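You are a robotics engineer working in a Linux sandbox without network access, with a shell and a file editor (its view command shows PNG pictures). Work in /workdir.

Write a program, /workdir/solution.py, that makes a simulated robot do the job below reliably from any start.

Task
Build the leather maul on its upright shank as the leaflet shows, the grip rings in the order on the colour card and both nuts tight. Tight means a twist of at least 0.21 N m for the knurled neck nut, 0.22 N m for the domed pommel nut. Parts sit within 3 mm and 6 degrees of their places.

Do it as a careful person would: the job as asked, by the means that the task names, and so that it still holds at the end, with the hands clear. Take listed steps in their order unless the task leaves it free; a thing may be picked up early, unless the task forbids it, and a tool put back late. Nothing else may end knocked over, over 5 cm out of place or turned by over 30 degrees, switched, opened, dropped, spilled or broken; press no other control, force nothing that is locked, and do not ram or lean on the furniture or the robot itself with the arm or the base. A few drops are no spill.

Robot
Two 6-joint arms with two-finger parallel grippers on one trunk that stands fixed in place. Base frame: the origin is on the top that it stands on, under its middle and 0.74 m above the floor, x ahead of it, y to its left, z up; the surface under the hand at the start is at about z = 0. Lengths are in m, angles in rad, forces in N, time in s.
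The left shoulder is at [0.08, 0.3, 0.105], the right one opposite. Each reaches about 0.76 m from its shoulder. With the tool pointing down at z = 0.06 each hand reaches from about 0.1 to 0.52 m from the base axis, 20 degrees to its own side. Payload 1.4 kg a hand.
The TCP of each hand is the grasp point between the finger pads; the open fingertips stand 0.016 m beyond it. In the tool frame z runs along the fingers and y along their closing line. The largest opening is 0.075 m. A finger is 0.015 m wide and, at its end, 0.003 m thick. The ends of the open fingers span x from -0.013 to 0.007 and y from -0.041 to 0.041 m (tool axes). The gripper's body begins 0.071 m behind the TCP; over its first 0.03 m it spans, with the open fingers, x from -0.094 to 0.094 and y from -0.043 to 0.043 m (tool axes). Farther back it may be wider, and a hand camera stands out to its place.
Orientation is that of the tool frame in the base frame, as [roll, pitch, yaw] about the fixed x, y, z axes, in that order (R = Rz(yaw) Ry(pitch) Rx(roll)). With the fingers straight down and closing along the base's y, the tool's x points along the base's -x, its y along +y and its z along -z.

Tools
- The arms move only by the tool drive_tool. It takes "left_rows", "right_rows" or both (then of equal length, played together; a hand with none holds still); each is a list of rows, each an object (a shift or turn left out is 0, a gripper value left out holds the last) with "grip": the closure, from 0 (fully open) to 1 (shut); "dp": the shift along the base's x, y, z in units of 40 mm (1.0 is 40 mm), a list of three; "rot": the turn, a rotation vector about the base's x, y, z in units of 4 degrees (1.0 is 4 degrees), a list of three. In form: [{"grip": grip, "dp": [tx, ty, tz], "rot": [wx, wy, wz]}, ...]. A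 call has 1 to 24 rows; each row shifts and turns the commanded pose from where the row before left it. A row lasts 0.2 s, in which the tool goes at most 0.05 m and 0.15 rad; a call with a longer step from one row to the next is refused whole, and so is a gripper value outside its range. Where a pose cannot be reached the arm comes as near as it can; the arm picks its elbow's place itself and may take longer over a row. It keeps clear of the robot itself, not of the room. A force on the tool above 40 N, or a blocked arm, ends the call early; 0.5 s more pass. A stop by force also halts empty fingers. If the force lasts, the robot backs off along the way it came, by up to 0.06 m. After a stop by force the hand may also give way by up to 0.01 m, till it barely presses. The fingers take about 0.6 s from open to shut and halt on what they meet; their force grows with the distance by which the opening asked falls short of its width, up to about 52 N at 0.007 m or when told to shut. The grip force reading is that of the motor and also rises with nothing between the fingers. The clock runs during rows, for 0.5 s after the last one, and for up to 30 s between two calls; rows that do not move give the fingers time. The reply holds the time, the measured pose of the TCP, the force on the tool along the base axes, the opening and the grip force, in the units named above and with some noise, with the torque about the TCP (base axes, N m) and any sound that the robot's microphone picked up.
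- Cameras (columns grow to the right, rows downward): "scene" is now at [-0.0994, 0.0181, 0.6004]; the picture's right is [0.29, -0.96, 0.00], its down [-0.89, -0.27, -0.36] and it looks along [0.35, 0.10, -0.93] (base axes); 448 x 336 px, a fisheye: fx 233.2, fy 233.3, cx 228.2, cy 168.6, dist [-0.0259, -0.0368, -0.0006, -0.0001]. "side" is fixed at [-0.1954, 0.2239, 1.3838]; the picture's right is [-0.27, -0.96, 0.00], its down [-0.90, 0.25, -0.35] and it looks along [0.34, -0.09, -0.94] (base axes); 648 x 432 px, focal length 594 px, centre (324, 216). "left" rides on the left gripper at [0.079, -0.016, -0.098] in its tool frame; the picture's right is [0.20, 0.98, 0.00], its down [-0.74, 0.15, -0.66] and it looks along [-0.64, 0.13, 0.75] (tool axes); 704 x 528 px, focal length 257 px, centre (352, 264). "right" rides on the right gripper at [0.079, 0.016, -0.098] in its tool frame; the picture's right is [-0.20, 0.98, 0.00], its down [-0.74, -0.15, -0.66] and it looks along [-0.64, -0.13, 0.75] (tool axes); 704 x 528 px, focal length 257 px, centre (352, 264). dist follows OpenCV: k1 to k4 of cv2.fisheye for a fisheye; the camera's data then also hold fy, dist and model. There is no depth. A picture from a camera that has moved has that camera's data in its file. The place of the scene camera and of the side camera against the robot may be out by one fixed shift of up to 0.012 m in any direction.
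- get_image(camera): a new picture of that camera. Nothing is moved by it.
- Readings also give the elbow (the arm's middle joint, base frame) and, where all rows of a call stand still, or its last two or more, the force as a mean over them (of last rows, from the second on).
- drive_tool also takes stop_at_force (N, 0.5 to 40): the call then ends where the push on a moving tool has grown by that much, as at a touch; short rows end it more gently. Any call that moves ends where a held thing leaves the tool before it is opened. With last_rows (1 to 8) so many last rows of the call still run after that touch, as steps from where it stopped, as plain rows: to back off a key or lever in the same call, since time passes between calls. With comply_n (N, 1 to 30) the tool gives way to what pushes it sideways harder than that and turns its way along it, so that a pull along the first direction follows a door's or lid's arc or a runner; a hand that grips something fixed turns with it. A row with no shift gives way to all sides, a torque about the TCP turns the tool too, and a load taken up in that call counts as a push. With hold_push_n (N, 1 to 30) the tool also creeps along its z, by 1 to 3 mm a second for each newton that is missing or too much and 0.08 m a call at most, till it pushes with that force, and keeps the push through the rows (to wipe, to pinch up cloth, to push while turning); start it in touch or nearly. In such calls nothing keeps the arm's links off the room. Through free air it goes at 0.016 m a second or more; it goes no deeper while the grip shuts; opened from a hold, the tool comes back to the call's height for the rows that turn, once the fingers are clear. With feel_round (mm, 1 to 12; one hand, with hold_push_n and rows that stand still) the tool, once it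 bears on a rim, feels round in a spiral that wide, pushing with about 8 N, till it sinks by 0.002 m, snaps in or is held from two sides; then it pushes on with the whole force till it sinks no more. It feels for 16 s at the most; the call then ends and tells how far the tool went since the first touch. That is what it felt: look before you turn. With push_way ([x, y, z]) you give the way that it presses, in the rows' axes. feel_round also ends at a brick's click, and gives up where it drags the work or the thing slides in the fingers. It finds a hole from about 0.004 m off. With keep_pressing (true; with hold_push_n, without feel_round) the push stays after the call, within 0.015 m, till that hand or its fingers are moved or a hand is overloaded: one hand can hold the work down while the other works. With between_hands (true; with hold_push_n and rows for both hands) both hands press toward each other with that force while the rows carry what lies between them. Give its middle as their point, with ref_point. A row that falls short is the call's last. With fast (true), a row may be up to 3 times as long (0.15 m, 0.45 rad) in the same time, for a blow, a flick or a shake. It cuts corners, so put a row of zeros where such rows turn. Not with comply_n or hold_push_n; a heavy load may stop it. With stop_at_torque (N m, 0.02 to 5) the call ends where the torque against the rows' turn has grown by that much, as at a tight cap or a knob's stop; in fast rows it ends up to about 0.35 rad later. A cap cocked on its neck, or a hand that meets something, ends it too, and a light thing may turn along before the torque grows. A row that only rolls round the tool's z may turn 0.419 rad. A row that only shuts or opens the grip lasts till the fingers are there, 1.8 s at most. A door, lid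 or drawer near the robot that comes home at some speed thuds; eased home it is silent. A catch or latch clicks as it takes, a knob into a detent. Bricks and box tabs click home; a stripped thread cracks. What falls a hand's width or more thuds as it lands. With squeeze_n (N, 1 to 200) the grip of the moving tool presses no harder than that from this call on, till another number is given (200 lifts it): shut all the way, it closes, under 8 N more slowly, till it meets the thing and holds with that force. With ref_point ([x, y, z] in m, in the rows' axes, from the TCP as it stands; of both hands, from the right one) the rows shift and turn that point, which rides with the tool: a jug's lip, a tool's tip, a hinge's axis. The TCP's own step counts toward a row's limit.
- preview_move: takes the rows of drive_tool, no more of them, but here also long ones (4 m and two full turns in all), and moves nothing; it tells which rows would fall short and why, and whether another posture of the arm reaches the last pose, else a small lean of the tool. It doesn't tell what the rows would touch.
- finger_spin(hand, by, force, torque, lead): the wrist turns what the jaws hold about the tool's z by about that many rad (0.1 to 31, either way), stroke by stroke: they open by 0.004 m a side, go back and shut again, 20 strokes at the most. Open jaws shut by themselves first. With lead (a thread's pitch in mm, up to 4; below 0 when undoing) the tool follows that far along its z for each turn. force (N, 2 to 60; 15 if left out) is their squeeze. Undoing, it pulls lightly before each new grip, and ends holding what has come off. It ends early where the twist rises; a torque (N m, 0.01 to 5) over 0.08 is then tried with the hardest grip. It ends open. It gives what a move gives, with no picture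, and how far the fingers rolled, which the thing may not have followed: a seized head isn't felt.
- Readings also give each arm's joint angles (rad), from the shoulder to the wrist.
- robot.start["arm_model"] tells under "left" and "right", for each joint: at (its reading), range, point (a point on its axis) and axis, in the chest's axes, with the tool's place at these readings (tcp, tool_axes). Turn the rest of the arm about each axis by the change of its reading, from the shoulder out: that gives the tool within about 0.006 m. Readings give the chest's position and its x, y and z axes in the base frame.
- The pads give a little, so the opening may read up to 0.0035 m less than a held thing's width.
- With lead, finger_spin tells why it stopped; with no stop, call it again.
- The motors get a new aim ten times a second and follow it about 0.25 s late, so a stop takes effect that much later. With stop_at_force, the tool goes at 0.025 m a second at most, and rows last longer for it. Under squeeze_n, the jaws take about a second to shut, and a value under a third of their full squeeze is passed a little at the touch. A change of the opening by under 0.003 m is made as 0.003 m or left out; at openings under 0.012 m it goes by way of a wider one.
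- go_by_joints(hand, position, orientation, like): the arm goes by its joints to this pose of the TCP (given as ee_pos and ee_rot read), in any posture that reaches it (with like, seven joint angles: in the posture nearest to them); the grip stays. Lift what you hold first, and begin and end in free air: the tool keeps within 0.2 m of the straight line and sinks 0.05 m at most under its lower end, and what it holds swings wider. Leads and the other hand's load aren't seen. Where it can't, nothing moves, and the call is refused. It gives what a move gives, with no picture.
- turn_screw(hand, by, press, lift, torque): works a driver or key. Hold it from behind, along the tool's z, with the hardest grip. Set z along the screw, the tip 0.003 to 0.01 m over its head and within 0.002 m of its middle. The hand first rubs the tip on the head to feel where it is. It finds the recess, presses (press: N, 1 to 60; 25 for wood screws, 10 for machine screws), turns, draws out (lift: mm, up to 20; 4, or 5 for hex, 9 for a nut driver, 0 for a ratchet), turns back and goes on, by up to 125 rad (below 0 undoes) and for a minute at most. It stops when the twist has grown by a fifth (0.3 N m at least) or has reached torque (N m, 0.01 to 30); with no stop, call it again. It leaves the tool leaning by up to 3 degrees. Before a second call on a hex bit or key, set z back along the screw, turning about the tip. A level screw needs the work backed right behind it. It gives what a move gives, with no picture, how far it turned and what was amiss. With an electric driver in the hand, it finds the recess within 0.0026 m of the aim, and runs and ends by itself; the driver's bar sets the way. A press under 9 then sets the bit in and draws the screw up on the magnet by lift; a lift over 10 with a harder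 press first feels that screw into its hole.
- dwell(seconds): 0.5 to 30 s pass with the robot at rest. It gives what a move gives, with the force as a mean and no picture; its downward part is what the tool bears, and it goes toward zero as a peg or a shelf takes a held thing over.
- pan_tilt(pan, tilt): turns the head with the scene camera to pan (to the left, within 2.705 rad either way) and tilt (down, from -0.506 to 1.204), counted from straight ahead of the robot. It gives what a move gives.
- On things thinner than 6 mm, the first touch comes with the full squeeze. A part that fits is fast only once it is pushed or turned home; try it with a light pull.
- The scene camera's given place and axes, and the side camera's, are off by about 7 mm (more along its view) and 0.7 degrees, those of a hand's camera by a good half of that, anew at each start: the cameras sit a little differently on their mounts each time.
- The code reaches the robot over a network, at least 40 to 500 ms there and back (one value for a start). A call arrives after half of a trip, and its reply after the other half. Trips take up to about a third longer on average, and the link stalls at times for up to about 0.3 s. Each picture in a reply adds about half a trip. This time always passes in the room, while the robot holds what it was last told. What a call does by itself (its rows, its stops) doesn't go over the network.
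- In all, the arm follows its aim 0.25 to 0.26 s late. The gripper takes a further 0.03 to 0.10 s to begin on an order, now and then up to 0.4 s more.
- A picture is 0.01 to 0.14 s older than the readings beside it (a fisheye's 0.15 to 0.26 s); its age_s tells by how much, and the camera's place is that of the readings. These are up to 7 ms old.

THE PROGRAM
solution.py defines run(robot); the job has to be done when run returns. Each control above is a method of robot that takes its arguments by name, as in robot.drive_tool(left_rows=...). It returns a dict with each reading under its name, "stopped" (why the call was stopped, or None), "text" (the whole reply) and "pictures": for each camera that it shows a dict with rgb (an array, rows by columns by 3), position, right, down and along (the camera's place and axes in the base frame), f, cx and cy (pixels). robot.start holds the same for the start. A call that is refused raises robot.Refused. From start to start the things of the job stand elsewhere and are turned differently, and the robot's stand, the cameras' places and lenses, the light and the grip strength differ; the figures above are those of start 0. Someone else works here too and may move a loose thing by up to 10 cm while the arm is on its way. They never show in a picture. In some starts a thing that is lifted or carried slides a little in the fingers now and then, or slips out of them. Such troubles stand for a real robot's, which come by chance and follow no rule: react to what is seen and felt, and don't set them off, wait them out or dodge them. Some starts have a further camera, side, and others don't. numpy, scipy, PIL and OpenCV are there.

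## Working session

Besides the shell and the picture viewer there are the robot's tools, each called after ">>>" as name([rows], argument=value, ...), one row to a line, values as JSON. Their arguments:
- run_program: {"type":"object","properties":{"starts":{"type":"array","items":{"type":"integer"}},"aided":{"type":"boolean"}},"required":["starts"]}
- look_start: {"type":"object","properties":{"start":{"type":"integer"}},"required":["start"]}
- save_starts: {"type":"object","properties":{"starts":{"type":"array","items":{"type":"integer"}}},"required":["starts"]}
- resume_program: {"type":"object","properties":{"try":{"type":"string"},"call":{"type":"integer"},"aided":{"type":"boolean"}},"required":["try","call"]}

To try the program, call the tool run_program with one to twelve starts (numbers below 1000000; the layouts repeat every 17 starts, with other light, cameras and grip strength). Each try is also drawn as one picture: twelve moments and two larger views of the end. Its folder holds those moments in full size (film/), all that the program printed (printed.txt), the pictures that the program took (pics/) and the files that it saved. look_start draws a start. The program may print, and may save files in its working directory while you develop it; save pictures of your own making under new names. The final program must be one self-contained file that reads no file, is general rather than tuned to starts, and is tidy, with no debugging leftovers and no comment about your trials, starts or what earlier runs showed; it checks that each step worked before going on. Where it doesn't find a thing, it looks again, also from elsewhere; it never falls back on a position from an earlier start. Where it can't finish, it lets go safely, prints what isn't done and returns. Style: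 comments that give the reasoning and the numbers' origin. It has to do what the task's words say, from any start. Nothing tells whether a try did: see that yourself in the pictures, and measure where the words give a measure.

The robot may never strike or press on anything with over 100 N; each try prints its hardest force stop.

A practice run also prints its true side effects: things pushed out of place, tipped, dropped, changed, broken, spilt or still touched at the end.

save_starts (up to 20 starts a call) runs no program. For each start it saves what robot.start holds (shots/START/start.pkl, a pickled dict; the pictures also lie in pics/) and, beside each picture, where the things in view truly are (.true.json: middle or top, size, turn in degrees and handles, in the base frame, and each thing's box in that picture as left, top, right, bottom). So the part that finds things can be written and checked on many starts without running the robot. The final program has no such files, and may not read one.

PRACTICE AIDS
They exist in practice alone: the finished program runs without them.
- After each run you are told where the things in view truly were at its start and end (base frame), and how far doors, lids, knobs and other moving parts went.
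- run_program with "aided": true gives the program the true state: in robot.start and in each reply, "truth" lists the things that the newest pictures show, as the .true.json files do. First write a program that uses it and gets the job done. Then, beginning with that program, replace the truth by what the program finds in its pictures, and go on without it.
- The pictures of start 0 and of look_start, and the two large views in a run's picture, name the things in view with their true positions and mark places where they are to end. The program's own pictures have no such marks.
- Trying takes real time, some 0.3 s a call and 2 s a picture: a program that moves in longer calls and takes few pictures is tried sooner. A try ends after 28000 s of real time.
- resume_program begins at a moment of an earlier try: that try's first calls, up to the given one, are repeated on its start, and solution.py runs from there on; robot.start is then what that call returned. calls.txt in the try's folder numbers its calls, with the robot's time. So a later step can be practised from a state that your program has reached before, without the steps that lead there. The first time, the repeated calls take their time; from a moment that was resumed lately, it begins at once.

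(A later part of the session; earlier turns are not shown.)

```bash
cd /workdir/runs; grep -v "assign \|scan " 031_start60/notes.txt | cut -c1-200 | sed -n 14,60p; cat /workdir/src/p4_map.py
```

```text
[122s #60] TROUBLE the right arm was stopped (stopped in row 10 (right hand): the held thing left the tool; the commanded pose is now the measured one)
[122s #60] checkpoint 0
[352s #157] assigned [25.  2.  3.  2.  0.  0.  5.  5.  5.  0.  1.  5.  1.  0.]
[386s #171] fallen 5 0.111 [ 0.31 -0.03  0.04] [-0.26  0.97  0.  ]
[386s #171] TROUBLE the head is nowhere to be seen
[386s #171] checkpoint 0
[396s #175] checkpoint on
[401s #177]    rise 1.0 0.277 this view 1.0 0.277
[401s #177] checkpoint 1
[401s #177] assigned [2. 3. 2. 0. 1. 5. 5. 5. 0. 1. 5. 1. 0.]
[401s #177] plan 1 wide washer [0.23 0.26] 0.92 right
[428s #190] take wide washer right 74 35 off [1.64 0.08 2.46] map [0.12 0.06]
[430s #192] gap 44.5
[430s #192] carry False 0.094
[443s #198]       rod clarity 0.386
[443s #198]    rod right 3.0 range 0.132
[443s #199]       rod clarity 0.475
[443s #199]    part [ 2.5 -0.5] 0.0 0.836
[443s #199]    rod left 0.6 range 0.256
[443s #199] align [ 2.87 -1.72  0.  ]
[448s #204] aimed [ 0.44 -0.16  4.54]
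[448s #205]    TRUE along,side,up [-0.1  -1.41  4.  ] tilt 1 model up 4.51
[452s #206] sunk 11.593 [ -0.98  -1.03 -11.59] [-1.1 -0.5 -1.7]
[457s #209] let down 81.649 83.454 [-0.3  0.4 -0.5]
[458s #210] let go 0
[460s #211] checkpoint on
[460s #212]    rise -1000.0 0.318 this view 47.0 0.318
[463s #214]    rise -1000.0 0.282 this view 54.5 0.377
[466s #216]    rise -1000.0 0.188 this view -13.0 0.238
[471s #219]    rise -1000.0 0.183 this view 38.5 0.406
[474s #221]    rise -1000.0 0.173 this view -11.0 0.344
[474s #221] TROUBLE the wide washer is not on the shank
[474s #221] checkpoint 1
[694s #317] assigned [25.  4.  1.  0.  1.  6.  5.  5.  1.  0.  6.  1.  0.]
[727s #331] fallen 5 0.113 [0.29 0.   0.03] [1. 0. 0.]
[727s #331] TROUBLE the wide washer is nowhere to be seen
[727s #331] checkpoint 1
[735s #334] checkpoint on
[740s #336]    rise 55.5 0.398 this view 55.5 0.398
[744s #338]    rise -1000.0 0.264 this view -10.5 0.343
[749s #341]    rise -1000.0 0.253 this view 61.5 0.335
[752s #343]    rise -1000.0 0.221 this view 71.0 0.222
[752s #343] TROUBLE the wide washer is not on the shank
[752s #343] checkpoint 1
[987s #443] assigned [25.  5.  1.  0.  1.  8.  5.  5.  3.  0.  6.  1.  0.]
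[1015s #456] fallen 5 0.122 [ 0.29 -0.    0.03] [1. 0. 0.]
[1015s #456] TROUBLE the wide washer is nowhere to be seen
from p3_see import *  # build


# ---------------------------------------------------------------------------- the map

class Sighting:
    """One part in one hand picture. `ray` (camera axes) points at its bore, or where none
    shows at its middle; `level` is that point's share of the part's height."""

    def __init__(self, view, shape, centre, fit):
        top, bore = view.bore(centre + UP * shape.middle)
        if not bore and shape is not HEAD:
            as_pommel, pommel_fit = view.fit(POMMEL, view.p + (centre - view.p) * POMMEL.radius / shape.radius)
            if pommel_fit > fit:
                shape, centre, fit = POMMEL, as_pommel, pommel_fit
        self.arm, self.q, self.shape, self.fit = view.arm, view.q, shape, fit
        self.level = 1 if bore else 0.5
        self.ray = unit(((top if bore else centre) - view.p) @ view.R)
        self.angles = np.array([shape.radius, bore]) / norm(centre - view.p)
        self.colour = view.colour_of(shape, centre)
        self.locate(shape)

    def locate(self, shape):
        """Place, range, radius and bore that follow if such a part stands on the table."""
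        eye, axes = self.arm.camera(self.q)
        ray = axes @ self.ray
        self.range = (eye[2] - shape.height * self.level) / max(-ray[2], 0.1)
        self.xy = (eye + ray * self.range)[:2]
        self.radius, self.bore = self.angles * norm(at_height(self.xy, shape.middle) - eye)


class Thing:
    """A loose part on the table. Its place is expected within `doubt` of `anchor`."""

    def __init__(self, xy, shape, doubt):
        self.xy, self.shape = xy, shape
        self.anchor, self.doubt = xy, doubt
        self.sightings = []
        self.known = False                # whether its colour, too, has told its shape

    def typical(self, feature):
        """Median of a feature over the five nearest sightings."""
        return np.median([feature(s) for s in sorted(self.sightings, key=lambda s: s.range)[:5]], 0)

    def unlike(self, shape):
        """Squared misfit of the measured sizes to a shape. The outline is good to 1.5 mm and
        the bore to 0.6 mm; in a dark part the bore does not always show."""
        bores = [s.bore for s in self.sightings if s.bore]
        holed = len(bores) / len(self.sightings)
        cost = min(((self.typical(lambda s: s.radius) - shape.radius) / 0.0015) ** 2, 4 if shape is NECK_NUT else 25)
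        cost += 20 * abs(self.typical(lambda s: s.shape is HEAD) - (shape is HEAD))
        if not shape.bore:
            return cost + 12 * holed
        return cost + (min(((np.median(bores) - shape.bore) / 0.0006) ** 2, 9) if bores else 0) + 4 * (1 - holed)


# Colours as tones less that of white paper.
BRASS = np.array([0.47, 0.22, -0.69])
STEEL = np.zeros(3)


def unlike_colour(colour, shape, wanted):
    """Squared misfit of a part's colour, in units of the scatter from one view to the next."""
    if wanted is None:
        return 0
    if shape is NECK_NUT:
        # Steel has no colour, and is never as dark as black leather.
        return (norm(chroma(colour)) / 0.07) ** 2 + (min(colour.mean() + 0.4, 0) / 0.3) ** 2
    hue, strength = unit(chroma(wanted)), norm(chroma(wanted))
    seen = colour @ hue
    cost = (norm(chroma(colour) - seen * hue) / (0.035 + 0.02 * strength)) ** 2
    if shape is RING:
        # Leather shows 13 % more colour than its print on the card. Its brightness is taken
        # against the table, whose tone is 0.4 below the paper's.
        cost += ((seen - 1.13 * strength) / (0.05 + 0.1 * strength)) ** 2
        return cost + (((colour - wanted).mean() - 0.4) / 0.35) ** 2
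    glare = np.clip(colour.mean(), 0, 0.8)
    return cost + ((seen - (1 - 0.8 * glare) * strength) / (0.12 + 0.15 * glare)) ** 2


class Map(Room):
    """The room as the cameras find it. The parts on the table serve as landmarks, from which
    the true kinematics of both arms are estimated along with the parts' places."""

    def __init__(self, start):
        super().__init__(start)
        self.landmarks = []               # the things, and those that have since left their place
        self.table_colour = None
        self.white = self.colours = None  # the card's paper, and the colour of each part in ORDER
        self.looks = {arm: 0 for arm in self.arms}
        self.fingers = {arm: [] for arm in self.arms}      # corners in tool axes, and rays to them

    def add(self, thing):
        self.things.append(thing)
        self.landmarks.append(thing)

    def outlines(self, view):
        """Shape, centre, fit and score of the round things in a picture that stand on free table."""
        found = []
        for score, size, start in view.round_things():
            if score < 0.45 or self.box_distance(at_height(start, 0)) < 0.006:
                continue
            if any(norm(start - place) < shape.radius + 0.7 * size.radius for shape, place in found):
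                continue
            fits = []
            for shape in [HEAD] if size is HEAD else [RING, WIDE_WASHER]:
                centre, fit = view.fit(shape, start)
                # The fit takes the range from the size; for a true part that agrees with the table's.
                size_error = abs(np.log(norm(centre - view.p) / norm(start - view.p)))
                if fit > 0.35 and size_error < 0.25 and view.shows(view.outline(shape.points + centre)[1], 0).all():
                    fits.append((fit - 2 * size_error, shape, centre, fit))
            if fits:
                _, shape, centre, fit = max(fits, key=lambda item: item[0])
                found.append((shape, start))
                yield shape, centre, fit, score

    def add_overview(self, view):
        """The head's camera is too coarse to tell parts apart, but shows where to look."""
        for shape, centre, fit, _ in self.outlines(view):
            place = view.p + (centre - view.p) * (view.p[2] - shape.middle) / (view.p[2] - centre[2])
            if fit > 0.5 and self.distance(place[None])[0] > 0.02:
                self.add(Thing(place[:2], shape, 0.04))

    def add_fingers(self, view):
        rays = [(view.arm.finger(side)[0], view.finger_ray(side)) for side in (1, -1)]
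        if all(ray is not None for _, ray in rays):
            self.fingers[view.arm] = rays
            self.adjust()

    def fallen(self, views, shape, xy):
        """How well a part that lies flat or on edge within 0.12 of xy fits the views (0 to 1), its
        centre and its axis. A thing known at xy may be this part; the others' places are left out."""
        skip = next((t for t in self.things if norm(t.xy - xy) < 0.02), None)
        on_edge = turn(2, np.arange(0, 180 if shape.bore else 360, 15) * DEG) @ turn(1, np.pi / 2)
        for step, count in ((0.004, 30), (0.001, 5)):
            spots = at_height(xy + step * grid(*[np.arange(-count, count + 1)] * 2), 0)
            # Over the plate's edge a part leans, and so is raised less.
            raised = np.clip(1 - self.plate.distance(spots) / shape.radius, 0, 1)
            framed = np.array([view.arm.frames(view.q, spots)[0] for view in views])
            # It takes three views to be sure, and the plate's corners look somewhat like parts.
            weights = framed / np.maximum(framed.sum(0), 3) * (1 - 0.2 * raised)
            weights *= cylinder_distance(spots, self.posts(skip)) > 0.5 * shape.radius
            spots[:, 2], fits = PLATE[2] * raised, []
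            for R in (np.eye(3), *on_edge):
                points = shape.points @ R.T
                middle = at_height(xy, -points[:, 2].min())
                shifts = spots - at_height(xy, 0)
                score = (weights * [view.stands_out(middle + points, shifts, 0.7 * step) for view in views]).sum(0)
                fits.append((score.max(), middle + shifts[score.argmax()], R[:, 2]))
            best = max(fits, key=lambda fit: fit[0])
            xy = best[1][:2]
        return best

    def read_card(self, view):
        """Take the rings' colours from the card; False if its stripes do not all show cleanly."""
        near = np.r_[self.card.xy, self.card.yaw] + grid(*[np.linspace(-1, 1, 21)] * 2, [-0.04, 0, 0.04]) * [0.02, 0.02, 1]
        pose = best_pose([view], stripes_template(0.003), near)[0]
        pose, score = best_pose([view], stripes_template(0.0015), pose + grid(*[np.linspace(-1, 1, 7)] * 3) * [0.002, 0.002, 0.03])
        card = Sign(pose[:2], pose[2], CARD_SIZE)
        across = STRIPE_MIDDLE + np.linspace(-0.024, 0.024, 13)
        stripes = sample(view.tone, view.project(card.face(across, STRIPES[:, None])))
        paper = np.median(sample(view.tone, view.project(card.face(0.05, STRIPES))), 0)
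        colours = np.median(stripes, 1)
        uneven = np.percentile(contrast(stripes, colours[:, None]), 80, axis=1).max()
        note('card', score, uneven, colours - paper)  # dev
        if score < 0.5 or uneven > 0.15:
            return False
        self.white = chroma(paper) - view.table_colour
        self.colours = [None, BRASS, STEEL, *(colours - paper), BRASS, BRASS]
        return True

    def assign(self, first):
        """The thing for each place in ORDER from `first` on; None where none fits."""
        things = [t for t in self.things if t.sightings]
        costs = np.full((len(ORDER) - first, len(things) + len(ORDER)), 25.0)
        for j, thing in enumerate(things):
            colour = thing.typical(lambda s: s.colour) - self.white
            costs[:, j] = [thing.unlike(shape) + unlike_colour(colour, shape, wanted)
                           for shape, wanted in zip(ORDER[first:], self.colours[first:])]
        chosen = [things[j] if j < len(things) else None for j in linear_sum_assignment(costs)[1]]
        self.costs = costs[linear_sum_assignment(costs)]  # dev
        for shape, thing in zip(ORDER[first:], chosen):
            if thing:
                thing.shape, thing.known = shape, True
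        return chosen

    def choices(self, index):
        """The things that may take this place: its own, and those for later rings of its colour."""
        def alike(k):
            return ORDER[k] is ORDER[index] is RING and contrast(self.colours[k], self.colours[index]) < 0.3

        return [thing for k, thing in enumerate(self.assign(index), index) if thing and (k == index or alike(k))]

    def match(self, view, sightings):
        """The thing that each sighting shows, or None. Until an arm is calibrated its camera is
        turned by an unknown few degrees, so the turn that explains the most is taken."""
        things = [None] * len(sightings)
        if not sightings or not self.things:
            return things
        doubt = max(5 * 0.6 ** self.looks[view.arm], 0.4) * DEG
        turns = grid(*[np.linspace(-2, 2, 15)] * 3)
        rays = np.array([s.ray for s in sightings]) @ np.swapaxes(rot(turns * doubt) @ view.R, 1, 2)
        rises = np.array([[t.shape.height * s.level for t in self.things] for s in sightings])
        toward = at_height(np.array([[t.xy for t in self.things]] * len(sightings)), rises) - view.p
        vague = np.array([0.002 if t.sightings else 0.008 for t in self.things])
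        miss = norm(rays[:, :, None] - unit(toward)) / np.hypot(0.35 * doubt, vague / norm(toward))
        best = miss[np.argmax(np.exp(-0.5 * miss.min(2) ** 2).sum(1) - 0.15 * (turns ** 2).sum(1))]
        for i, j in zip(*linear_sum_assignment(np.minimum(best, 2.5))):
            if best[i, j] < 2.5:
                things[i] = self.things[j]
        return things

    def add_look(self, view):
        """Take in a hand's picture; returns the things seen in it."""
        outlines = list(self.outlines(view))
        sightings = [Sighting(view, *outline[:3]) for outline in outlines]
        things = self.match(view, sightings)
        for sighting, thing in zip(sightings, things):
            if thing:
                thing.sightings.append(sighting)
        self.looks[view.arm] += sum(map(bool, things)) >= 3
        self.adjust()
        view.p, view.R = view.arm.camera(view.q)
        seen = []
        for sighting, thing, (*_, score) in zip(sightings, things, outlines):
            if not thing or sighting not in thing.sightings:
                thing = self.discover(sighting) if score > 0.55 else None
            if thing:
                seen.append(thing)
        return seen

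    def discover(self, sighting):
        sighting.locate(sighting.shape)
        thing = Thing(sighting.xy, sighting.shape, 0.1)
        thing.sightings.append(sighting)
        if min(map(thing.unlike, ORDER)) > 6 or not sighting.bore and sighting.fit < 0.55:
            return None
        # Two parts cannot share a place: the one that was here has been moved, or was misplaced.
        self.things = [t for t in self.things if norm(t.xy - thing.xy) > 0.025]
        self.add(thing)
        return thing

    def adjust(self):
        """Least squares over all sightings for the arms' errors and the landmarks' places."""
        count = len(Arm.SPREAD)
        x = np.concatenate([arm.errors for arm in self.arms] + [t.xy for t in self.landmarks])
        prior = np.concatenate([Arm.USUAL] * 2 + [t.anchor for t in self.landmarks])
        stiffness = np.concatenate([Arm.SPREAD] * 2 + [[t.doubt] * 2 for t in self.landmarks]) ** -2.0
        terms = [self._terms(arm, k * count) for k, arm in enumerate(self.arms)]
        for _ in range(8):
            normal, pull = np.diag(stiffness), stiffness * (prior - x)
            for term in terms:
                miss, slopes, weight = term(x)
                normal += (slopes.T * weight) @ slopes
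                pull -= (slopes.T * weight) @ miss
            step = np.linalg.solve(normal, pull)
            x += step
            if abs(step).max() < 1e-5:
                break
        for k, arm in enumerate(self.arms):
            arm.errors = x[k * count:(k + 1) * count]
        for thing, xy in zip(self.landmarks, x[2 * count:].reshape(-1, 2)):
            thing.xy = xy
            for sighting in thing.sightings:
                sighting.locate(thing.shape)
            # A sighting that stays far off shows another part, or this one after a move.
            thing.sightings = [s for s in thing.sightings if norm(s.xy - xy) < 0.003 + 0.015 * s.range]
            if thing.sightings and not thing.known:
                thing.shape = min(ORDER, key=lambda shape: thing.unlike(shape) - (shape is RING))

    def _terms(self, arm, first):
        """A function that gives this arm's residuals, their slopes and their weights."""
        count = len(Arm.SPREAD)
        pairs = [(i, s) for i, t in enumerate(self.landmarks) for s in t.sightings if s.arm is arm]
        index = np.array([i for i, _ in pairs], int)
        q = np.array([s.q for _, s in pairs]).reshape(-1, 6)
        heights = np.array([self.landmarks[i].shape.height * s.level for i, s in pairs])
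        rays = np.array([s.ray for _, s in pairs] + [ray for _, ray in self.fingers[arm]]).reshape(-1, 3)
        corners = np.array([corner for corner, _ in self.fingers[arm]]).reshape(-1, 3)
        # A bore is found to 0.4 px, which is 0.0015 rad; an outline or a finger to twice that.
        noise = np.array([0.0015 / s.level for _, s in pairs] + [0.003] * len(corners))

        def misses(errors, xy):
            eye, axes = arm.camera(q, errors)
            to_parts = np.einsum("nj,njk->nk", at_height(xy, heights) - eye, axes)
            to_fingers = (corners - arm.eye - errors[14:17]) @ rot(errors[17:20]) @ arm.eye_axes
            return (unit(np.vstack([to_parts, to_fingers])) - rays) / noise[:, None]

        def term(x):
            errors, xy = x[first:first + count], x[2 * count:].reshape(-1, 2)[index]
            miss = misses(errors, xy)
            slopes = np.zeros(miss.shape + x.shape)
            for i, step in enumerate(1e-6 * np.eye(count)):
                slopes[..., first + i] = (misses(errors + step, xy) - miss) / 1e-6
            for i, step in enumerate(1e-6 * np.eye(2)):
                slopes[np.arange(len(q)), :, 2 * count + 2 * index + i] = (misses(errors, xy + step) - miss)[:len(q)] / 1e-6
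            # Sightings far outside the rest count less.
            weight = 1 / (1 + (norm(miss) / max(2, 2 * np.median([0, *norm(miss)]))) ** 2)
            weight[len(q):] = 1
            return miss.ravel(), slopes.reshape(-1, len(x)), np.repeat(weight, 3)

        return term
```

```bash
cd /workdir/src; cat p3_see.py
```

```text
from p2_room import *  # build


# ---------------------------------------------------------------------------- pictures

def contrast(a, b):
    """Difference of two tones. Brightness counts half, since shadows and glare change it too."""
    d = a - b
    return norm(d - 0.5 * d.mean(-1, keepdims=True))


def chroma(tone):
    return tone - tone.mean(-1, keepdims=True)


def sample(image, uv):
    """The image's values at an array of places. OpenCV wants them as a block of short rows."""
    count = uv.size // 2
    block = np.zeros((count // 1024 + 1, 1024, 2), np.float32)
    block.reshape(-1, 2)[:count] = uv.reshape(-1, 2)
    values = cv2.remap(image, block, None, cv2.INTER_LINEAR, borderMode=cv2.BORDER_REPLICATE)
    return values.reshape(-1, *image.shape[2:])[:count].reshape(uv.shape[:-1] + image.shape[2:])


class View:
    """A picture and the place it was taken from.

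    Tones are logarithms of the pixel values, so their differences do not depend on the
    light's strength or the camera's colour cast. `table` tells how much each pixel has the
    table's colour, which is taken from this picture, starting from the guess given.
    """

    def __init__(self, picture, arm=None, table_colour=None):
        self.tone = np.log(cv2.GaussianBlur(picture["rgb"].astype(np.float32), (0, 0), 0.7) + 8)
        self.size = np.array(self.tone.shape[1::-1])
        self.f = np.array([picture["f"], picture.get("fy", picture["f"])])
        self.centre = np.array([picture["cx"], picture["cy"]]) - 0.5
        self.fisheye = picture.get("dist")
        self.p, self.R = picture_pose(picture)
        self.arm = arm
        if arm:
            R = self.R @ arm.eye_axes.T
            self.q = arm.ik(self.p - R @ arm.eye, R)[0]
            self.p, self.R = arm.camera(self.q)
        self._find_table(table_colour)

    def _find_table(self, colour):
        colours = chroma(self.tone)
        if colour is None:
            ahead = at_height(grid(np.linspace(0.1, 0.4, 30), np.linspace(-0.25, 0.25, 50)), 0)
            colour = np.median(sample(colours, self.project(ahead)), 0)
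        some = colours[::4, ::4].reshape(-1, 3)
        for width in (0.10, 0.07, 0.05):
            near = norm(some - colour) < width
            colour = np.median(some[near], 0) if near.sum() > 50 else colour
        # Glare pales the table to about half of its colour; deep shade strengthens it a little.
        share = np.clip(colours @ colour / (colour @ colour + 1e-6), 0.55, 1.3)
        self.table = np.exp(-0.5 * (norm(colours - share[..., None] * colour) / 0.045) ** 2).astype(np.float32)
        self.table_colour = colour
        # Paper has no more colour than warm light gives it, and is not much darker than the table even in shade.
        level = self.tone.mean(-1)
        level -= np.average(level, weights=self.table ** 4 + 1e-9)
        self.paper = (1 - self.table) * np.exp(-(norm(colours) / 0.32) ** 4) * np.clip(2 + 4 * level, 0, 1)
        self.paper = self.paper.astype(np.float32)

    def project(self, points):
        d = (points - self.p) @ self.R
        if self.fisheye is None:
            return self.centre + self.f * d[..., :2] / np.maximum(d[..., 2:], 1e-3)
        angle = np.arctan2(norm(d[..., :2]), d[..., 2])[..., None]
        bent = angle * np.polyval([*self.fisheye[::-1], 1], np.minimum(angle, 1.1) ** 2)
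        return self.centre + self.f * unit(d[..., :2]) * bent

    def shows(self, uv, border=2):
        inside = ((uv > border) & (uv < self.size - 1 - border)).all(-1)
        # A fisheye's picture is black beyond 0.92 focal lengths from its middle.
        return inside if self.fisheye is None else inside & (norm((uv - self.centre) / self.f) < 0.92)

    def outline(self, points, count=48):
        """Evenly spread places on the outline of a convex body: in space, in the picture, and
        the outward normals in the picture."""
        uv = self.project(points)
        hull = cv2.convexHull(uv.astype(np.float32), returnPoints=False)[:, 0]
        hull = np.r_[hull, hull[0]]
        way = np.r_[0, np.cumsum(norm(np.diff(uv[hull], axis=0)))]
        stations = (np.arange(count) + 0.5) / count * way[-1]
        rim = np.stack([np.interp(stations, way, column) for column in points[hull].T], 1)
        uv = self.project(rim)
        normals = unit(np.roll(uv, -1, 0) - np.roll(uv, 1, 0))[:, ::-1] * [1, -1]
        return rim, uv, normals * np.sign(((uv - uv.mean(0)) * normals).sum())

    def edges(self, uv, normals, reach):
        """Offset (px) and strength of the best edge within reach along each normal. Edges with
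        table on their outer side come first, which passes over a part's inner rim."""
        steps = np.arange(-reach - 1.5, reach + 1.6, 0.25)
        places = uv[:, None] + steps[:, None] * normals[:, None]
        profile = sample(self.tone, places)
        strength, steps = contrast(profile[:, 8:], profile[:, :-8]), steps[4:-4]
        outside = sample(self.table, places[:, 4:-4] + 3 * normals[:, None])
        peaks = strength >= np.maximum(np.roll(strength, 1, 1), np.roll(strength, -1, 1))
        merit = np.sqrt(strength) * peaks * (0.3 + outside) * (1 - 0.3 * (steps / reach) ** 2)
        best = np.argmax(merit[:, 2:-2], 1) + 2
        before, peak, after = (strength[np.arange(len(uv)), best + k] for k in (-2, 0, 2))
        between = 0.25 * (before - after) / np.minimum(before - 2 * peak + after, -1e-6)
        return steps[best] + between.clip(-0.5, 0.5), peak

    def fit(self, shape, centre, reach=0.005):
        """Move an upright part until its outline lies on edges. Returns its centre and the share
        of the outline that found an edge."""
        centre = np.array(centre)
        for narrowing in (1, 0.5, 0.3):
            pixels = max(self.f[0] / max((centre - self.p) @ self.R[:, 2], 0.05) * reach * narrowing, 1.5)
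            rim, uv, normals = self.outline(shape.points + centre)
            offsets, strength = self.edges(uv, normals, pixels)
            slopes = ((self.project(rim + 1e-4 * np.eye(3)[:, None]) - uv) * normals).sum(-1).T / 1e-4
            weight = trust = np.minimum(strength / 0.12, 1) * self.shows(uv)
            for _ in range(5):
                move = np.linalg.solve((slopes.T * weight) @ slopes + 100 * np.eye(3), (slopes.T * weight) @ offsets)
                miss = offsets - slopes @ move
                weight = trust / (1 + (miss / (0.4 * pixels)) ** 2) ** 2
            centre += move
        return centre, np.mean(trust * np.exp(-0.5 * (miss / 0.6) ** 2))

    def bore(self, top):
        """Middle and radius of the dark bore near `top` in a part's top face; the radius is 0
        if no round dark spot is there."""
        spots = at_height(grid(*[np.linspace(-0.014, 0.014, 41)] * 2), 0)
        r = norm(spots)
        face = sample(self.tone, self.project(top + spots)).mean(-1).reshape(41, 41)
        dip = cv2.GaussianBlur(face, (0, 0), 7) - cv2.GaussianBlur(face, (0, 0), 3.5)
        top = top + spots[np.argmax(np.where(r < 0.007, dip.ravel(), -1))]
        for _ in range(3):
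            light = np.exp(sample(self.tone, self.project(top + spots))).mean(-1)
            dark = (1 - light / np.median(light[(r > 0.0095) & (r < 0.013)]))[r < 0.009]
            depth = max(np.percentile(dark, 97), 0.01)
            share = np.clip((dark / depth - 0.3) / 0.4, 1e-6, 1)
            top = top + share @ spots[r < 0.009] / share.sum()
        radius = 0.009 * np.sqrt(share.mean())
        # Of all spots of one area, a disc lies closest round its middle.
        scatter = np.sqrt(2 * share @ r[r < 0.009] ** 2 / share.sum()) / radius
        return top, radius * (depth > 0.35 and scatter < 1.07 and 0.003 < radius < 0.0075)

    def finger_ray(self, side):
        """Direction (camera axes) in which the first corner of a finger is seen, or None."""
        p, R = self.arm.tool(self.q)
        corners = p + self.arm.finger(side) @ R.T
        _, uv, normals = self.outline(corners, 80)
        tip = self.project(corners[0])
        uv, normals = (each[norm(uv - tip) < 24] for each in (uv, normals))
        shifts = grid(*[np.arange(-26.0, 27)] * 2)
        inner, outer = (sample(self.tone, shifts[:, None] + uv + k * normals) for k in (-2, 2))
        # The finger is even in tone, and darker than nearly all that lies behind it.
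        score = (np.tanh(contrast(inner, outer) / 0.15) * np.sign((outer - inner).mean(-1))).mean(1)
        score -= np.tanh(inner.mean(-1).std(1))
        shift = shifts[np.argmax(score)]
        for reach in (3, 2):
            shift = shift + np.linalg.lstsq(normals, self.edges(uv + shift, normals, reach)[0].clip(-1.5, 1.5))[0]
        return unit(np.r_[(tip + shift - self.centre) / self.f, 1]) if score.max() > 0.75 else None

    def round_things(self):
        """Centres of places where the outline of a part has a different tone inside and an even
        table all round outside, best first."""
        pixel, corner = 0.002, np.array([-0.15, -0.85])
        table = at_height(corner + np.stack(np.meshgrid(np.arange(520), np.arange(850)), -1) * pixel, 0)
        from_above = sample(np.dstack([self.tone, self.table]), self.project(table))
        from_above = cv2.GaussianBlur(from_above, (0, 0), 1)
        places = table[::2, :440:2]
        rays = places - self.p
        # Flatter than 22 degrees a part is too few pixels deep to be placed well.
        usable = self.shows(self.project(places)) & (norm(rays) < self.p[2] / np.sin(22 * DEG))
        around = np.linspace(0, 2 * np.pi, 12, endpoint=False)
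        outward = np.c_[np.cos(around), np.sin(around)][:, None]
        found = []
        for shape in (RING, WIDE_WASHER, HEAD):
            rim = rays[usable][:, :2] + shape.radius * outward
            # The outline is the top rim on the far side and the bottom rim on the near side.
            z = np.where((rim * outward).sum(-1) > 0, shape.height, 0)
            rim = self.p[:2] + rim * (self.p[2] / np.maximum(self.p[2] - z, 0.005))[..., None] - corner
            inner, outer = (sample(from_above, (rim + side * outward) / pixel) for side in (-0.005, 0.005))
            parted = np.tanh(contrast(inner[..., :3], outer[..., :3]) / 0.2) * np.sqrt(outer[..., 3])
            parted = np.maximum(parted, outer[..., 3] - inner[..., 3])
            uneven = np.tanh(contrast(outer[..., :3], np.roll(outer[..., :3], 1, 0)) / 0.3)
            score = np.zeros(usable.shape)
            score[usable] = (parted - 0.4 * uneven).mean(0)
            score = cv2.GaussianBlur(score, (0, 0), 0.6)
            peaks = (score > 0.35) & (score == maximum_filter(score, 7))
            found += [(s, shape, at_height(place, shape.middle)) for s, place in zip(score[peaks], places[peaks])]
        return sorted(found, key=lambda item: -item[0])

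    def colour_of(self, shape, centre):
        """Colour of a part: its chroma against the table's, and its brightness against the
        table around it. Neither depends on the camera or the light."""
        uv = self.outline(shape.points + centre, 32)[1]
        middle = uv.mean(0)
        inside = sample(self.tone, middle + (uv - middle) * np.linspace(0.45, 0.85, 5)[:, None, None]).reshape(-1, 3)
        around = middle + (uv - middle) * np.array([1.6, 2.0])[:, None, None]
        level = np.average(sample(self.tone, around).mean(-1), weights=sample(self.table, around) + 1e-6)
        # Sheen only ever pales a colour, so the more colourful half of the pixels is the truer.
        strength = norm(chroma(inside))
        tone = np.median(inside[strength >= np.median(strength)], 0)
        return chroma(tone) - self.table_colour + tone.mean() - level

    def across(self, point):
        """The level direction square to the line of sight."""
        return unit(np.cross(point - self.p, UP))

    def rod(self, xy, lowest):
        """How far across the line of sight the rod stands from xy; None if it does not show.
        The steel mirrors its surroundings, so its edges are faint. What tells them from the
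        background's is that they are upright, unbroken from the tip down, and 7.4 mm apart."""
        pixel, across = 0.0002, self.across(at_height(xy, TIP))
        heights, offsets = np.arange(TIP - 0.002, lowest, -2 * pixel), np.arange(-0.02, 0.02, pixel)
        points = at_height(xy, 0) + heights[:, None, None] * UP + offsets[:, None] * across
        step = norm(points[0, 0] - self.p) / self.f[0]
        sideways, upward = (contrast(*(cv2.blur(sample(self.tone, self.project(points + k * step * way)), (1, 11))
                                       for k in (-1, 1))) for way in (across, UP))
        edge = np.exp(np.log(np.maximum(sideways - upward, 0) + 0.01).mean(0))
        half = round(0.0037 / pixel)
        sides = np.sqrt(np.roll(edge, half) * np.roll(edge, -half))
        between = np.convolve(edge, np.ones(2 * half + 9), "same")
        best = np.argmax(sides * between ** 2 * (abs(offsets) < 0.012))
        note('      rod clarity', sides[best])  # dev
        return offsets[best] if sides[best] > 0.04 else None

    def stack_ends(self, shape, centre, rises):
        """For each rise over `centre`, how well the stack seems to end in such a part there:
        its top and both its sides lie on edges, and the sides do not go on above it."""
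        across = self.across(centre)
        rim, _, normals = self.outline(centre + shape.points, 128)
        facing_up = normals @ unit(self.project(centre + 0.001 * UP) - self.project(centre))
        side = (rim - centre) @ across
        shifts = grid(np.arange(-0.006, 0.0061, 0.0005), rises) @ [across, UP]
        uv = self.project(rim + shifts[:, None])
        steps = [contrast(*(sample(self.tone, uv + k * normals) for k in (-width, width))) for width in (1.2, 3)]
        edges = (np.tanh(np.minimum(*steps) / 0.2) * self.shows(uv)).reshape(-1, len(rises), len(rim))
        top, left, right = (edges[..., part].mean(-1) for part in (
            (facing_up > 0.5) & (abs(side) > 0.006), *((abs(facing_up) < 0.5) & (k * side > 0) for k in (-1, 1))))
        sides = np.sqrt(left * right)
        above = np.minimum(np.searchsorted(rises, rises + min(shape.height, 0.012)), len(rises) - 1)
        return (np.sqrt(top * sides) - 0.5 * sides[:, above]).max(0)

    def seek(self, points, shifts, cover):
        """For each shift in space, how well the outline of a body lies on edges (0 to 1), leaving
        out what lies behind the body `cover`."""
        rim, uv, normals = self.outline(points, 96)
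        hull = cv2.convexHull(self.project(cover).astype(np.float32))
        free = self.shows(uv) & [cv2.pointPolygonTest(hull, tuple(place), True) < -2 for place in uv]
        uv = self.project(rim[free] + shifts[:, None])
        inner, outer = (sample(self.tone, uv + k * normals[free]) for k in (-1.2, 1.2))
        return np.tanh(contrast(inner, outer) / 0.25).sum(1) / max(free.sum(), 20)

    def stands_out(self, points, shifts, slack):
        """For each shift in space, how well the outline of a body, give or take `slack`, parts one
        colour that is not the table's from what is around it (0 to 1)."""
        rim, _, normals = self.outline(points, 24)
        uv = self.project(rim + shifts[:, None])
        step = normals * np.maximum(slack * self.f[0] / norm(rim[0] + shifts - self.p), 1.2)[:, None, None]
        inner, outer = (sample(self.tone, uv + k * step) for k in (-1, 1))
        even = np.exp(-(norm(chroma(inner - inner.mean(1, keepdims=True))) / 0.3) ** 2)
        score = np.tanh(contrast(inner, outer) / 0.25) * (1 - sample(self.table, uv - step)) * even
        # A corner of the plate has such an outline too, but not on all sides.
        sectors = np.sort(score.reshape(len(shifts), 8, -1).mean(2))
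        return np.sqrt(sectors[:, :2].mean(1) * score.mean(1))

    def value(self, layer, points):
        uv = self.project(points)
        return sample(layer, uv) * self.shows(uv)


# A template is a list of groups of point pairs, in a box's own axes: a function that gives the
# worth of a pair in a view, the pairs' inner points and their outer points.

def paper_on_table(view, inner, outer):
    return view.value(view.paper, inner) * view.value(view.table, outer)


def paper_edge(view, inner, outer):
    step = contrast(sample(view.tone, view.project(inner)), sample(view.tone, view.project(outer)))
    return view.value(view.paper, inner) * np.maximum(view.value(view.table, outer), 0.7 * np.tanh(step / 0.2))


def print_on_paper(view, inner, outer):
    step = contrast(sample(view.tone, view.project(inner)), sample(view.tone, view.project(outer)))
    return np.tanh(step / 0.4) * view.value(view.paper, outer)


def board_on_table(view, inner, outer):
    unlike = [norm(chroma(sample(view.tone, view.project(points))) - view.table_colour) for points in (inner, outer)]
    return np.clip((unlike[0] - unlike[1]) / 0.3, 0, 1) * view.shows(view.project(outer))


def sign_template(size, slack):
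    sign = Sign((0, 0), 0, size)
    half, length = size[1] / 2, (size[2] - 0.002) / np.cos(LEAN)
    across, up = np.linspace(-0.85, 0.85, 6) * half, np.linspace(0.015, 0.12, 6)
    groups = [(paper_on_table, sign.face(across, 0.003 + slack), sign.face(across, 0) - [slack, 0, 0]),
              (paper_edge, sign.face(across, length - slack), sign.face(across, length + slack))]
    groups += [(paper_edge, sign.face(side * (half - slack), up), sign.face(side * (half + slack), up))
               for side in (-1, 1)]
    if size[1] == CARD_SIZE[1]:
        groups.append((print_on_paper, sign.face(STRIPE_MIDDLE, STRIPES), sign.face(0.07, STRIPES)))
    return groups


def stripes_template(slack):
    """The four borders of the card's block of stripes."""
    card, across = Sign((0, 0), 0, CARD_SIZE), STRIPE_MIDDLE + np.linspace(-0.025, 0.025, 6)
    groups = []
    for side, end in ((-1, STRIPES[0]), (1, STRIPES[-1])):
        groups.append((print_on_paper, *(card.face(across, end + side * (0.005 + k * slack)) for k in (-1, 1))))
        groups.append((print_on_paper, *(card.face(STRIPE_MIDDLE + side * (0.032 + k * slack), STRIPES) for k in (-1, 1))))
    return groups


def plate_template(size, slack):
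    groups = []
    for quarter in range(4):
        out, along = size[quarter % 2] / 2, np.linspace(-0.4, 0.4, 5) * size[1 - quarter % 2]
        inner, outer = (at_height(grid([out + side * slack], along), size[2] / 2) for side in (-1, 1))
        groups.append((board_on_table, inner @ turn(2, quarter * np.pi / 2).T, outer @ turn(2, quarter * np.pi / 2).T))
    return groups


def best_pose(views, template, poses):
    """The x, y, yaw among `poses` that fits the template best, and how well (0 to 1). Every
    group has to fit, but one that is hidden does not rule a pose out."""
    score = np.ones(len(poses))
    for worth, inner, outer in template:
        axes, origin = np.swapaxes(turn(2, poses[:, 2]), 1, 2), at_height(poses, 0)[:, None]
        score *= 0.1 + 0.9 * np.mean([worth(v, origin + inner @ axes, origin + outer @ axes).mean(1) for v in views], 0)
        kept = np.argsort(-score)[:max(len(poses) // 4, 3000)]
        poses, score = poses[kept], score[kept]
    return poses[0], score[0] ** (1 / len(template))
```

```bash
cd /workdir/runs; ls 031_start60/pics | head -60 | tr '\n' ' '; ls 031_start60/film; cd ../src; python3 drops.py 03 | tail -30 | cut -c1-220
```

```text
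000_left.json 000_left.png 000_right.json 000_right.png 000_scene.json 000_scene.png 000_side.json 000_side.png 011_scene.json 011_scene.png 014_left.json 014_left.png 016_left.json 016_left.png 020_left.json 020_left.png 022_left.json 022_left.png 026_left.json 026_left.png 032_left.json 032_left.png 034_left.json 034_left.png 038_right.json 038_right.png 041_right.json 041_right.png 043_right.json 043_right.png 047_right.json 047_right.png 051_right.json 051_right.png 055_right.json 055_right.png 058_right.json 058_right.png 062_left.json 062_left.png 066_right.json 066_right.png 085_right.json 085_right.png 089_left.json 089_left.png 094_scene.json 094_scene.png 096_right.json 096_right.png 1000_left.json 1000_left.png 1002_left.json 1002_left.png 1007_left.json 1007_left.png 1009_right.json 1009_right.png 100_left.json 100_left.png 00_0s.png
01_236s.png
02_648s.png
03_938s.png
04_1223s.png
05_1505s.png
06_1721s.png
07_1930s.png
08_2079s.png
09_2200s.png
10_2296s.png
11_2448s.png
030_start36 546 small brass washer hand at [ 0.388 -0.323  0.057] False -> (array([ 0.392, -0.322,  0.004]), 0) (array([ 0.392, -0.322,  0.004]), 0)
031_start60 60 maul head hand at [ 0.236 -0.02   0.097] False -> (array([ 0.209, -0.109,  0.028]), 90) (array([ 0.223, -0.139,  0.028]), 90)
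031_start67 125 knurled neck nut hand at [ 0.274 -0.251  0.056] False -> (array([ 0.274, -0.267,  0.007]), 0) (array([ 0.274, -0.267,  0.007]), 0)
```

View /workdir/runs/031_start60/film.png

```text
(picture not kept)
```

```bash
cd /workdir/runs; grep -v "assign\|scan \|rod \|checkpoint" 031_start53/notes.txt | grep -n -B12 -A6 -m1 "TROUBLE" | cut -c1-220; echo; grep -c TROUBLE 031_start53/notes.txt; grep TROUBLE 031_start53/notes.txt | cut -c1-150 | head -8
```

```text
8-[122s #54] take head right 40 55 off [ 0.12 -0.48 -0.22] map [-0.01 -0.03]
9-[126s #56] gap 55.4
10-[126s #56] carry [4, 8, 4] 0.027
11-[135s #62]    part [-0.25 -1.  ] 0.0 0.667
12-[135s #62] align [ 1.77 -0.46  0.  ]
13-[141s #67] aimed [-0.22  0.08  6.98]
14-[141s #68]    TRUE along,side,up [0.75 0.67 6.  ] tilt 1 model up 6.995
15-[144s #69] sunk 14.233 [  1.21   0.79 -14.23] [ 0.4  0.1 -0.4]
16-[156s #75] let down 188.69 189.0 [ 0.  -0.1 -1. ]
17-[157s #76] let go 0
18-[159s #78]    rise 1.0 0.561 this view 1.0 0.561
19-[159s #78] plan 1 wide washer [0.16 0.02] 1.0 left
20:[172s #84] TROUBLE the wide washer is no longer where it was
21-[181s #88] plan 1 wide washer [0.11 0.03] 0.908 left
22-[192s #94] take wide washer left -114 30 off [-0.13 -0.38  0.85] map [ 0.08 -0.03]
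23-[196s #96] gap 44.7
24-[196s #96] carry [13, 8, 5] 0.031
25-[206s #102]    part [-1.  0.] 0.0 0.889
26-[206s #102] align [0.74 0.9  0.  ]

14
[172s #84] TROUBLE the wide washer is no longer where it was
[969s #564] TROUBLE the left arm cannot reach there
[970s #565] TROUBLE the left arm cannot reach there
[970s #566] TROUBLE the left arm cannot reach there
[971s #567] TROUBLE the left arm cannot reach there
[972s #568] TROUBLE the left arm cannot reach there
[973s #569] TROUBLE the left arm cannot reach there
[974s #570] TROUBLE the left arm cannot reach there
```

```bash
cd /workdir/runs; for s in 63 68; do echo == $s; grep "TROUBLE\|relay\| take \|plan" 031_start$s/notes.txt | grep -B2 -A2 "TROUBLE\|relay" | cut -c1-170 | head -60; done
```

```text
== 63
[552s #302] plan 3 ring [ 0.35 -0.12] 0.92 right
[563s #307] take ring right 33 35 off [-1.02  1.09  2.22] map [ 0.08 -0.32]
[565s #308] TROUBLE the fingers did not close on the ring
[582s #315] plan 3 ring [ 0.41 -0.11] 0.92 right
[591s #320] take ring right 29 35 off [0.39 0.16 1.68] map [-0.1   0.08]
--
[769s #436] take ring left -18 35 off [-1.02 -0.64  1.32] map [-1.3  -2.09]
[798s #457] plan 8 ring [ 0.14 -0.32] -0.871 left
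[798s #457] relay [ 0.14 -0.32] [ 0.18 -0.28]
[810s #462] take ring right -44 -40 off [-0.14  0.03  5.53] map [-0.46 -0.14]
[810s #462] TROUBLE the fingers do not get down beside the ring
[822s #467] plan 8 ring [ 0.14 -0.32] -0.872 left
[822s #467] relay [ 0.14 -0.32] [ 0.18 -0.28]
[833s #472] take ring right -23 -40 off [-1.34 -0.57  6.14] map [-0.09  0.15]
[833s #472] TROUBLE the fingers do not get down beside the ring
[841s #476] plan 8 ring [ 0.14 -0.32] -0.871 left
[841s #476] relay [ 0.14 -0.32] [ 0.18 -0.28]
[852s #482] take ring right -44 -40 off [0.26 0.13 5.06] map [-0.16 -0.3 ]
[852s #482] TROUBLE the fingers do not get down beside the ring
[861s #486] plan 8 ring [ 0.14 -0.32] -0.871 left
[861s #486] relay [ 0.14 -0.32] [ 0.18 -0.28]
[871s #491] take ring right -23 -40 off [0.87 0.03 6.24] map [-0.12 -0.12]
[871s #491] TROUBLE the fingers do not get down beside the ring
[879s #495] plan 8 ring [ 0.14 -0.32] -0.871 left
[879s #495] relay [ 0.14 -0.32] [ 0.18 -0.28]
[889s #500] take ring right -64 -40 off [0.22 0.76 5.9 ] map [-0.03 -0.19]
[889s #500] TROUBLE the fingers do not get down beside the ring
[892s #503] TROUBLE the right arm was stopped (right hand out of reach, approached as far as the arm can: row 4 (row 4: the arm would meet the robot's body; short by 0.00
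[899s #506] plan 8 ring [ 0.14 -0.32] -0.871 left
[899s #506] relay [ 0.14 -0.32] [ 0.18 -0.28]
[910s #511] take ring right -44 -40 off [ 0.12 -0.05  5.85] map [-0.18 -0.13]
[910s #511] TROUBLE the fingers do not get down beside the ring
[918s #515] plan 8 ring [ 0.14 -0.32] -0.871 left
[918s #515] relay [ 0.14 -0.32] [ 0.18 -0.28]
[928s #520] take ring right -22 -40 off [-1.25  0.38  6.07] map [0.04 0.01]
[928s #520] TROUBLE the fingers do not get down beside the ring
[936s #524] plan 8 ring [ 0.14 -0.32] -0.871 left
[936s #524] relay [ 0.14 -0.32] [ 0.18 -0.28]
[946s #529] take ring right -44 -40 off [-0.56  0.28  6.09] map [ 0.05 -0.09]
[946s #529] TROUBLE the fingers do not get down beside the ring
[954s #533] plan 8 ring [ 0.14 -0.32] -0.871 left
[954s #533] relay [ 0.14 -0.32] [ 0.18 -0.28]
[964s #538] take ring right -64 -30 off [ 0.7  -0.71  1.74] map [ 0.08 -0.28]
[1008s #564] plan 8 ring [ 0.18 -0.28] 0.666 left
== 68
[932s #510] plan 9 ring [0.13 0.18] 0.559 right
[956s #522] take ring right 159 35 off [-0.66  0.3   2.59] map [ 0.01 -0.06]
[959s #524] TROUBLE the right arm finds no free way
[992s #540] plan 9 ring [0.16 0.18] 0.853 left
[1004s #546] take ring left -106 30 off [ 0.51 -0.68  2.08] map [-0.07  0.01]
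--
[1097s #601] take ring right 83 30 off [-0.1   0.06  1.86] map [0.1  0.01]
[1129s #622] plan 12 small washer [ 0.13 -0.28] -0.628 left
[1129s #622] relay [ 0.13 -0.28] [ 0.16 -0.26]
[1143s #628] take small washer right -20 -40 off [ 0.53 -0.31  5.58] map [-0.06 -0.09]
[1143s #628] TROUBLE the fingers do not get down beside the small washer
[1154s #633] plan 12 small washer [ 0.13 -0.28] -0.618 left
[1154s #633] relay [ 0.13 -0.28] [ 0.18 -0.26]
[1166s #639] take small washer right -20 -40 off [-0.13 -0.12  5.81] map [-0.1  -0.35]
[1166s #639] TROUBLE the fingers do not get down beside the small washer
[1175s #643] plan 12 small washer [ 0.13 -0.28] -0.611 left
[1175s #643] relay [ 0.13 -0.28] [ 0.18 -0.26]
[1187s #649] take small washer right -19 -40 off [1.08 0.33 6.13] map [ 0.05 -0.1 ]
[1187s #649] TROUBLE the fingers do not get down beside the small washer
[1196s #653] plan 12 small washer [ 0.13 -0.28] -0.609 left
[1196s #653] relay [ 0.13 -0.28] [ 0.18 -0.26]
[1208s #659] take small washer right -19 -40 off [ 1.21 -0.    5.95] map [ 0.03 -0.24]
[1208s #659] TROUBLE the fingers do not get down beside the small washer
[1216s #663] plan 12 small washer [ 0.13 -0.28] -0.605 left
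[1216s #663] relay [ 0.13 -0.28] [ 0.18 -0.26]
[1229s #669] take small washer right -19 -40 off [0.98 0.24 5.83] map [-0.06 -0.06]
[1229s #669] TROUBLE the fingers do not get down beside the small washer
[1237s #673] plan 12 small washer [ 0.13 -0.28] -0.604 left
[1237s #673] relay [ 0.13 -0.28] [ 0.18 -0.26]
[1250s #679] take small washer right -19 -40 off [0.95 0.06 5.5 ] map [ 0.04 -0.04]
[1250s #679] TROUBLE the fingers do not get down beside the small washer
[1258s #683] plan 12 small washer [ 0.13 -0.28] -0.604 left
[1258s #683] relay [ 0.13 -0.28] [ 0.18 -0.26]
[1270s #689] take small washer right -19 -40 off [ 1.81 -0.86  5.4 ] map [-0.14 -0.09]
[1270s #689] TROUBLE the fingers do not get down beside the small washer
[1279s #693] plan 12 small washer [ 0.13 -0.28] -0.604 left
[1279s #693] relay [ 0.13 -0.28] [ 0.18 -0.26]
[1291s #699] take small washer right -19 -40 off [ 0.58 -0.03  5.5 ] map [ 0.08 -0.19]
[1291s #699] TROUBLE the fingers do not get down beside the small washer
[1300s #703] plan 12 small washer [ 0.13 -0.28] -0.603 left
[1300s #703] relay [ 0.13 -0.28] [ 0.18 -0.26]
[1312s #709] take small washer right -19 -40 off [-0.01  0.15  5.84] map [ 0.03 -0.16]
[1312s #709] TROUBLE the fingers do not get down beside the small washer
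[1321s #713] plan 12 small washer [ 0.13 -0.28] -0.602 left
[1321s #713] relay [ 0.13 -0.28] [ 0.18 -0.26]
[1333s #719] take small washer right -19 -40 off [0.74 0.91 5.26] map [ 0.06 -0.14]
[1333s #719] TROUBLE the fingers do not get down beside the small washer
[1342s #723] plan 12 small washer [ 0.13 -0.28] -0.601 left
[1342s #723] relay [ 0.13 -0.28] [ 0.18 -0.26]
[1354s #729] take small washer right -19 -40 off [ 1.69 -0.52  5.86] map [ 0.02 -0.03]
[1354s #729] TROUBLE the fingers do not get down beside the small washer
[1363s #733] plan 12 small washer [ 0.13 -0.28] -0.601 left
[1363s #733] relay [ 0.13 -0.28] [ 0.18 -0.26]
[1375s #739] take small washer right -19 -40 off [1.11 0.54 5.73] map [ 0.13 -0.03]
[1375s #739] TROUBLE the fingers do not get down beside the small washer
[1384s #743] plan 12 small washer [ 0.13 -0.28] -0.601 left
[1384s #743] relay [ 0.13 -0.28] [ 0.18 -0.26]
[1395s #749] take small washer right -33 -30 off [0.17 0.13 2.4 ] map [-0.11  0.27]
[1446s #775] plan 12 small washer [ 0.18 -0.26] 0.836 left
```

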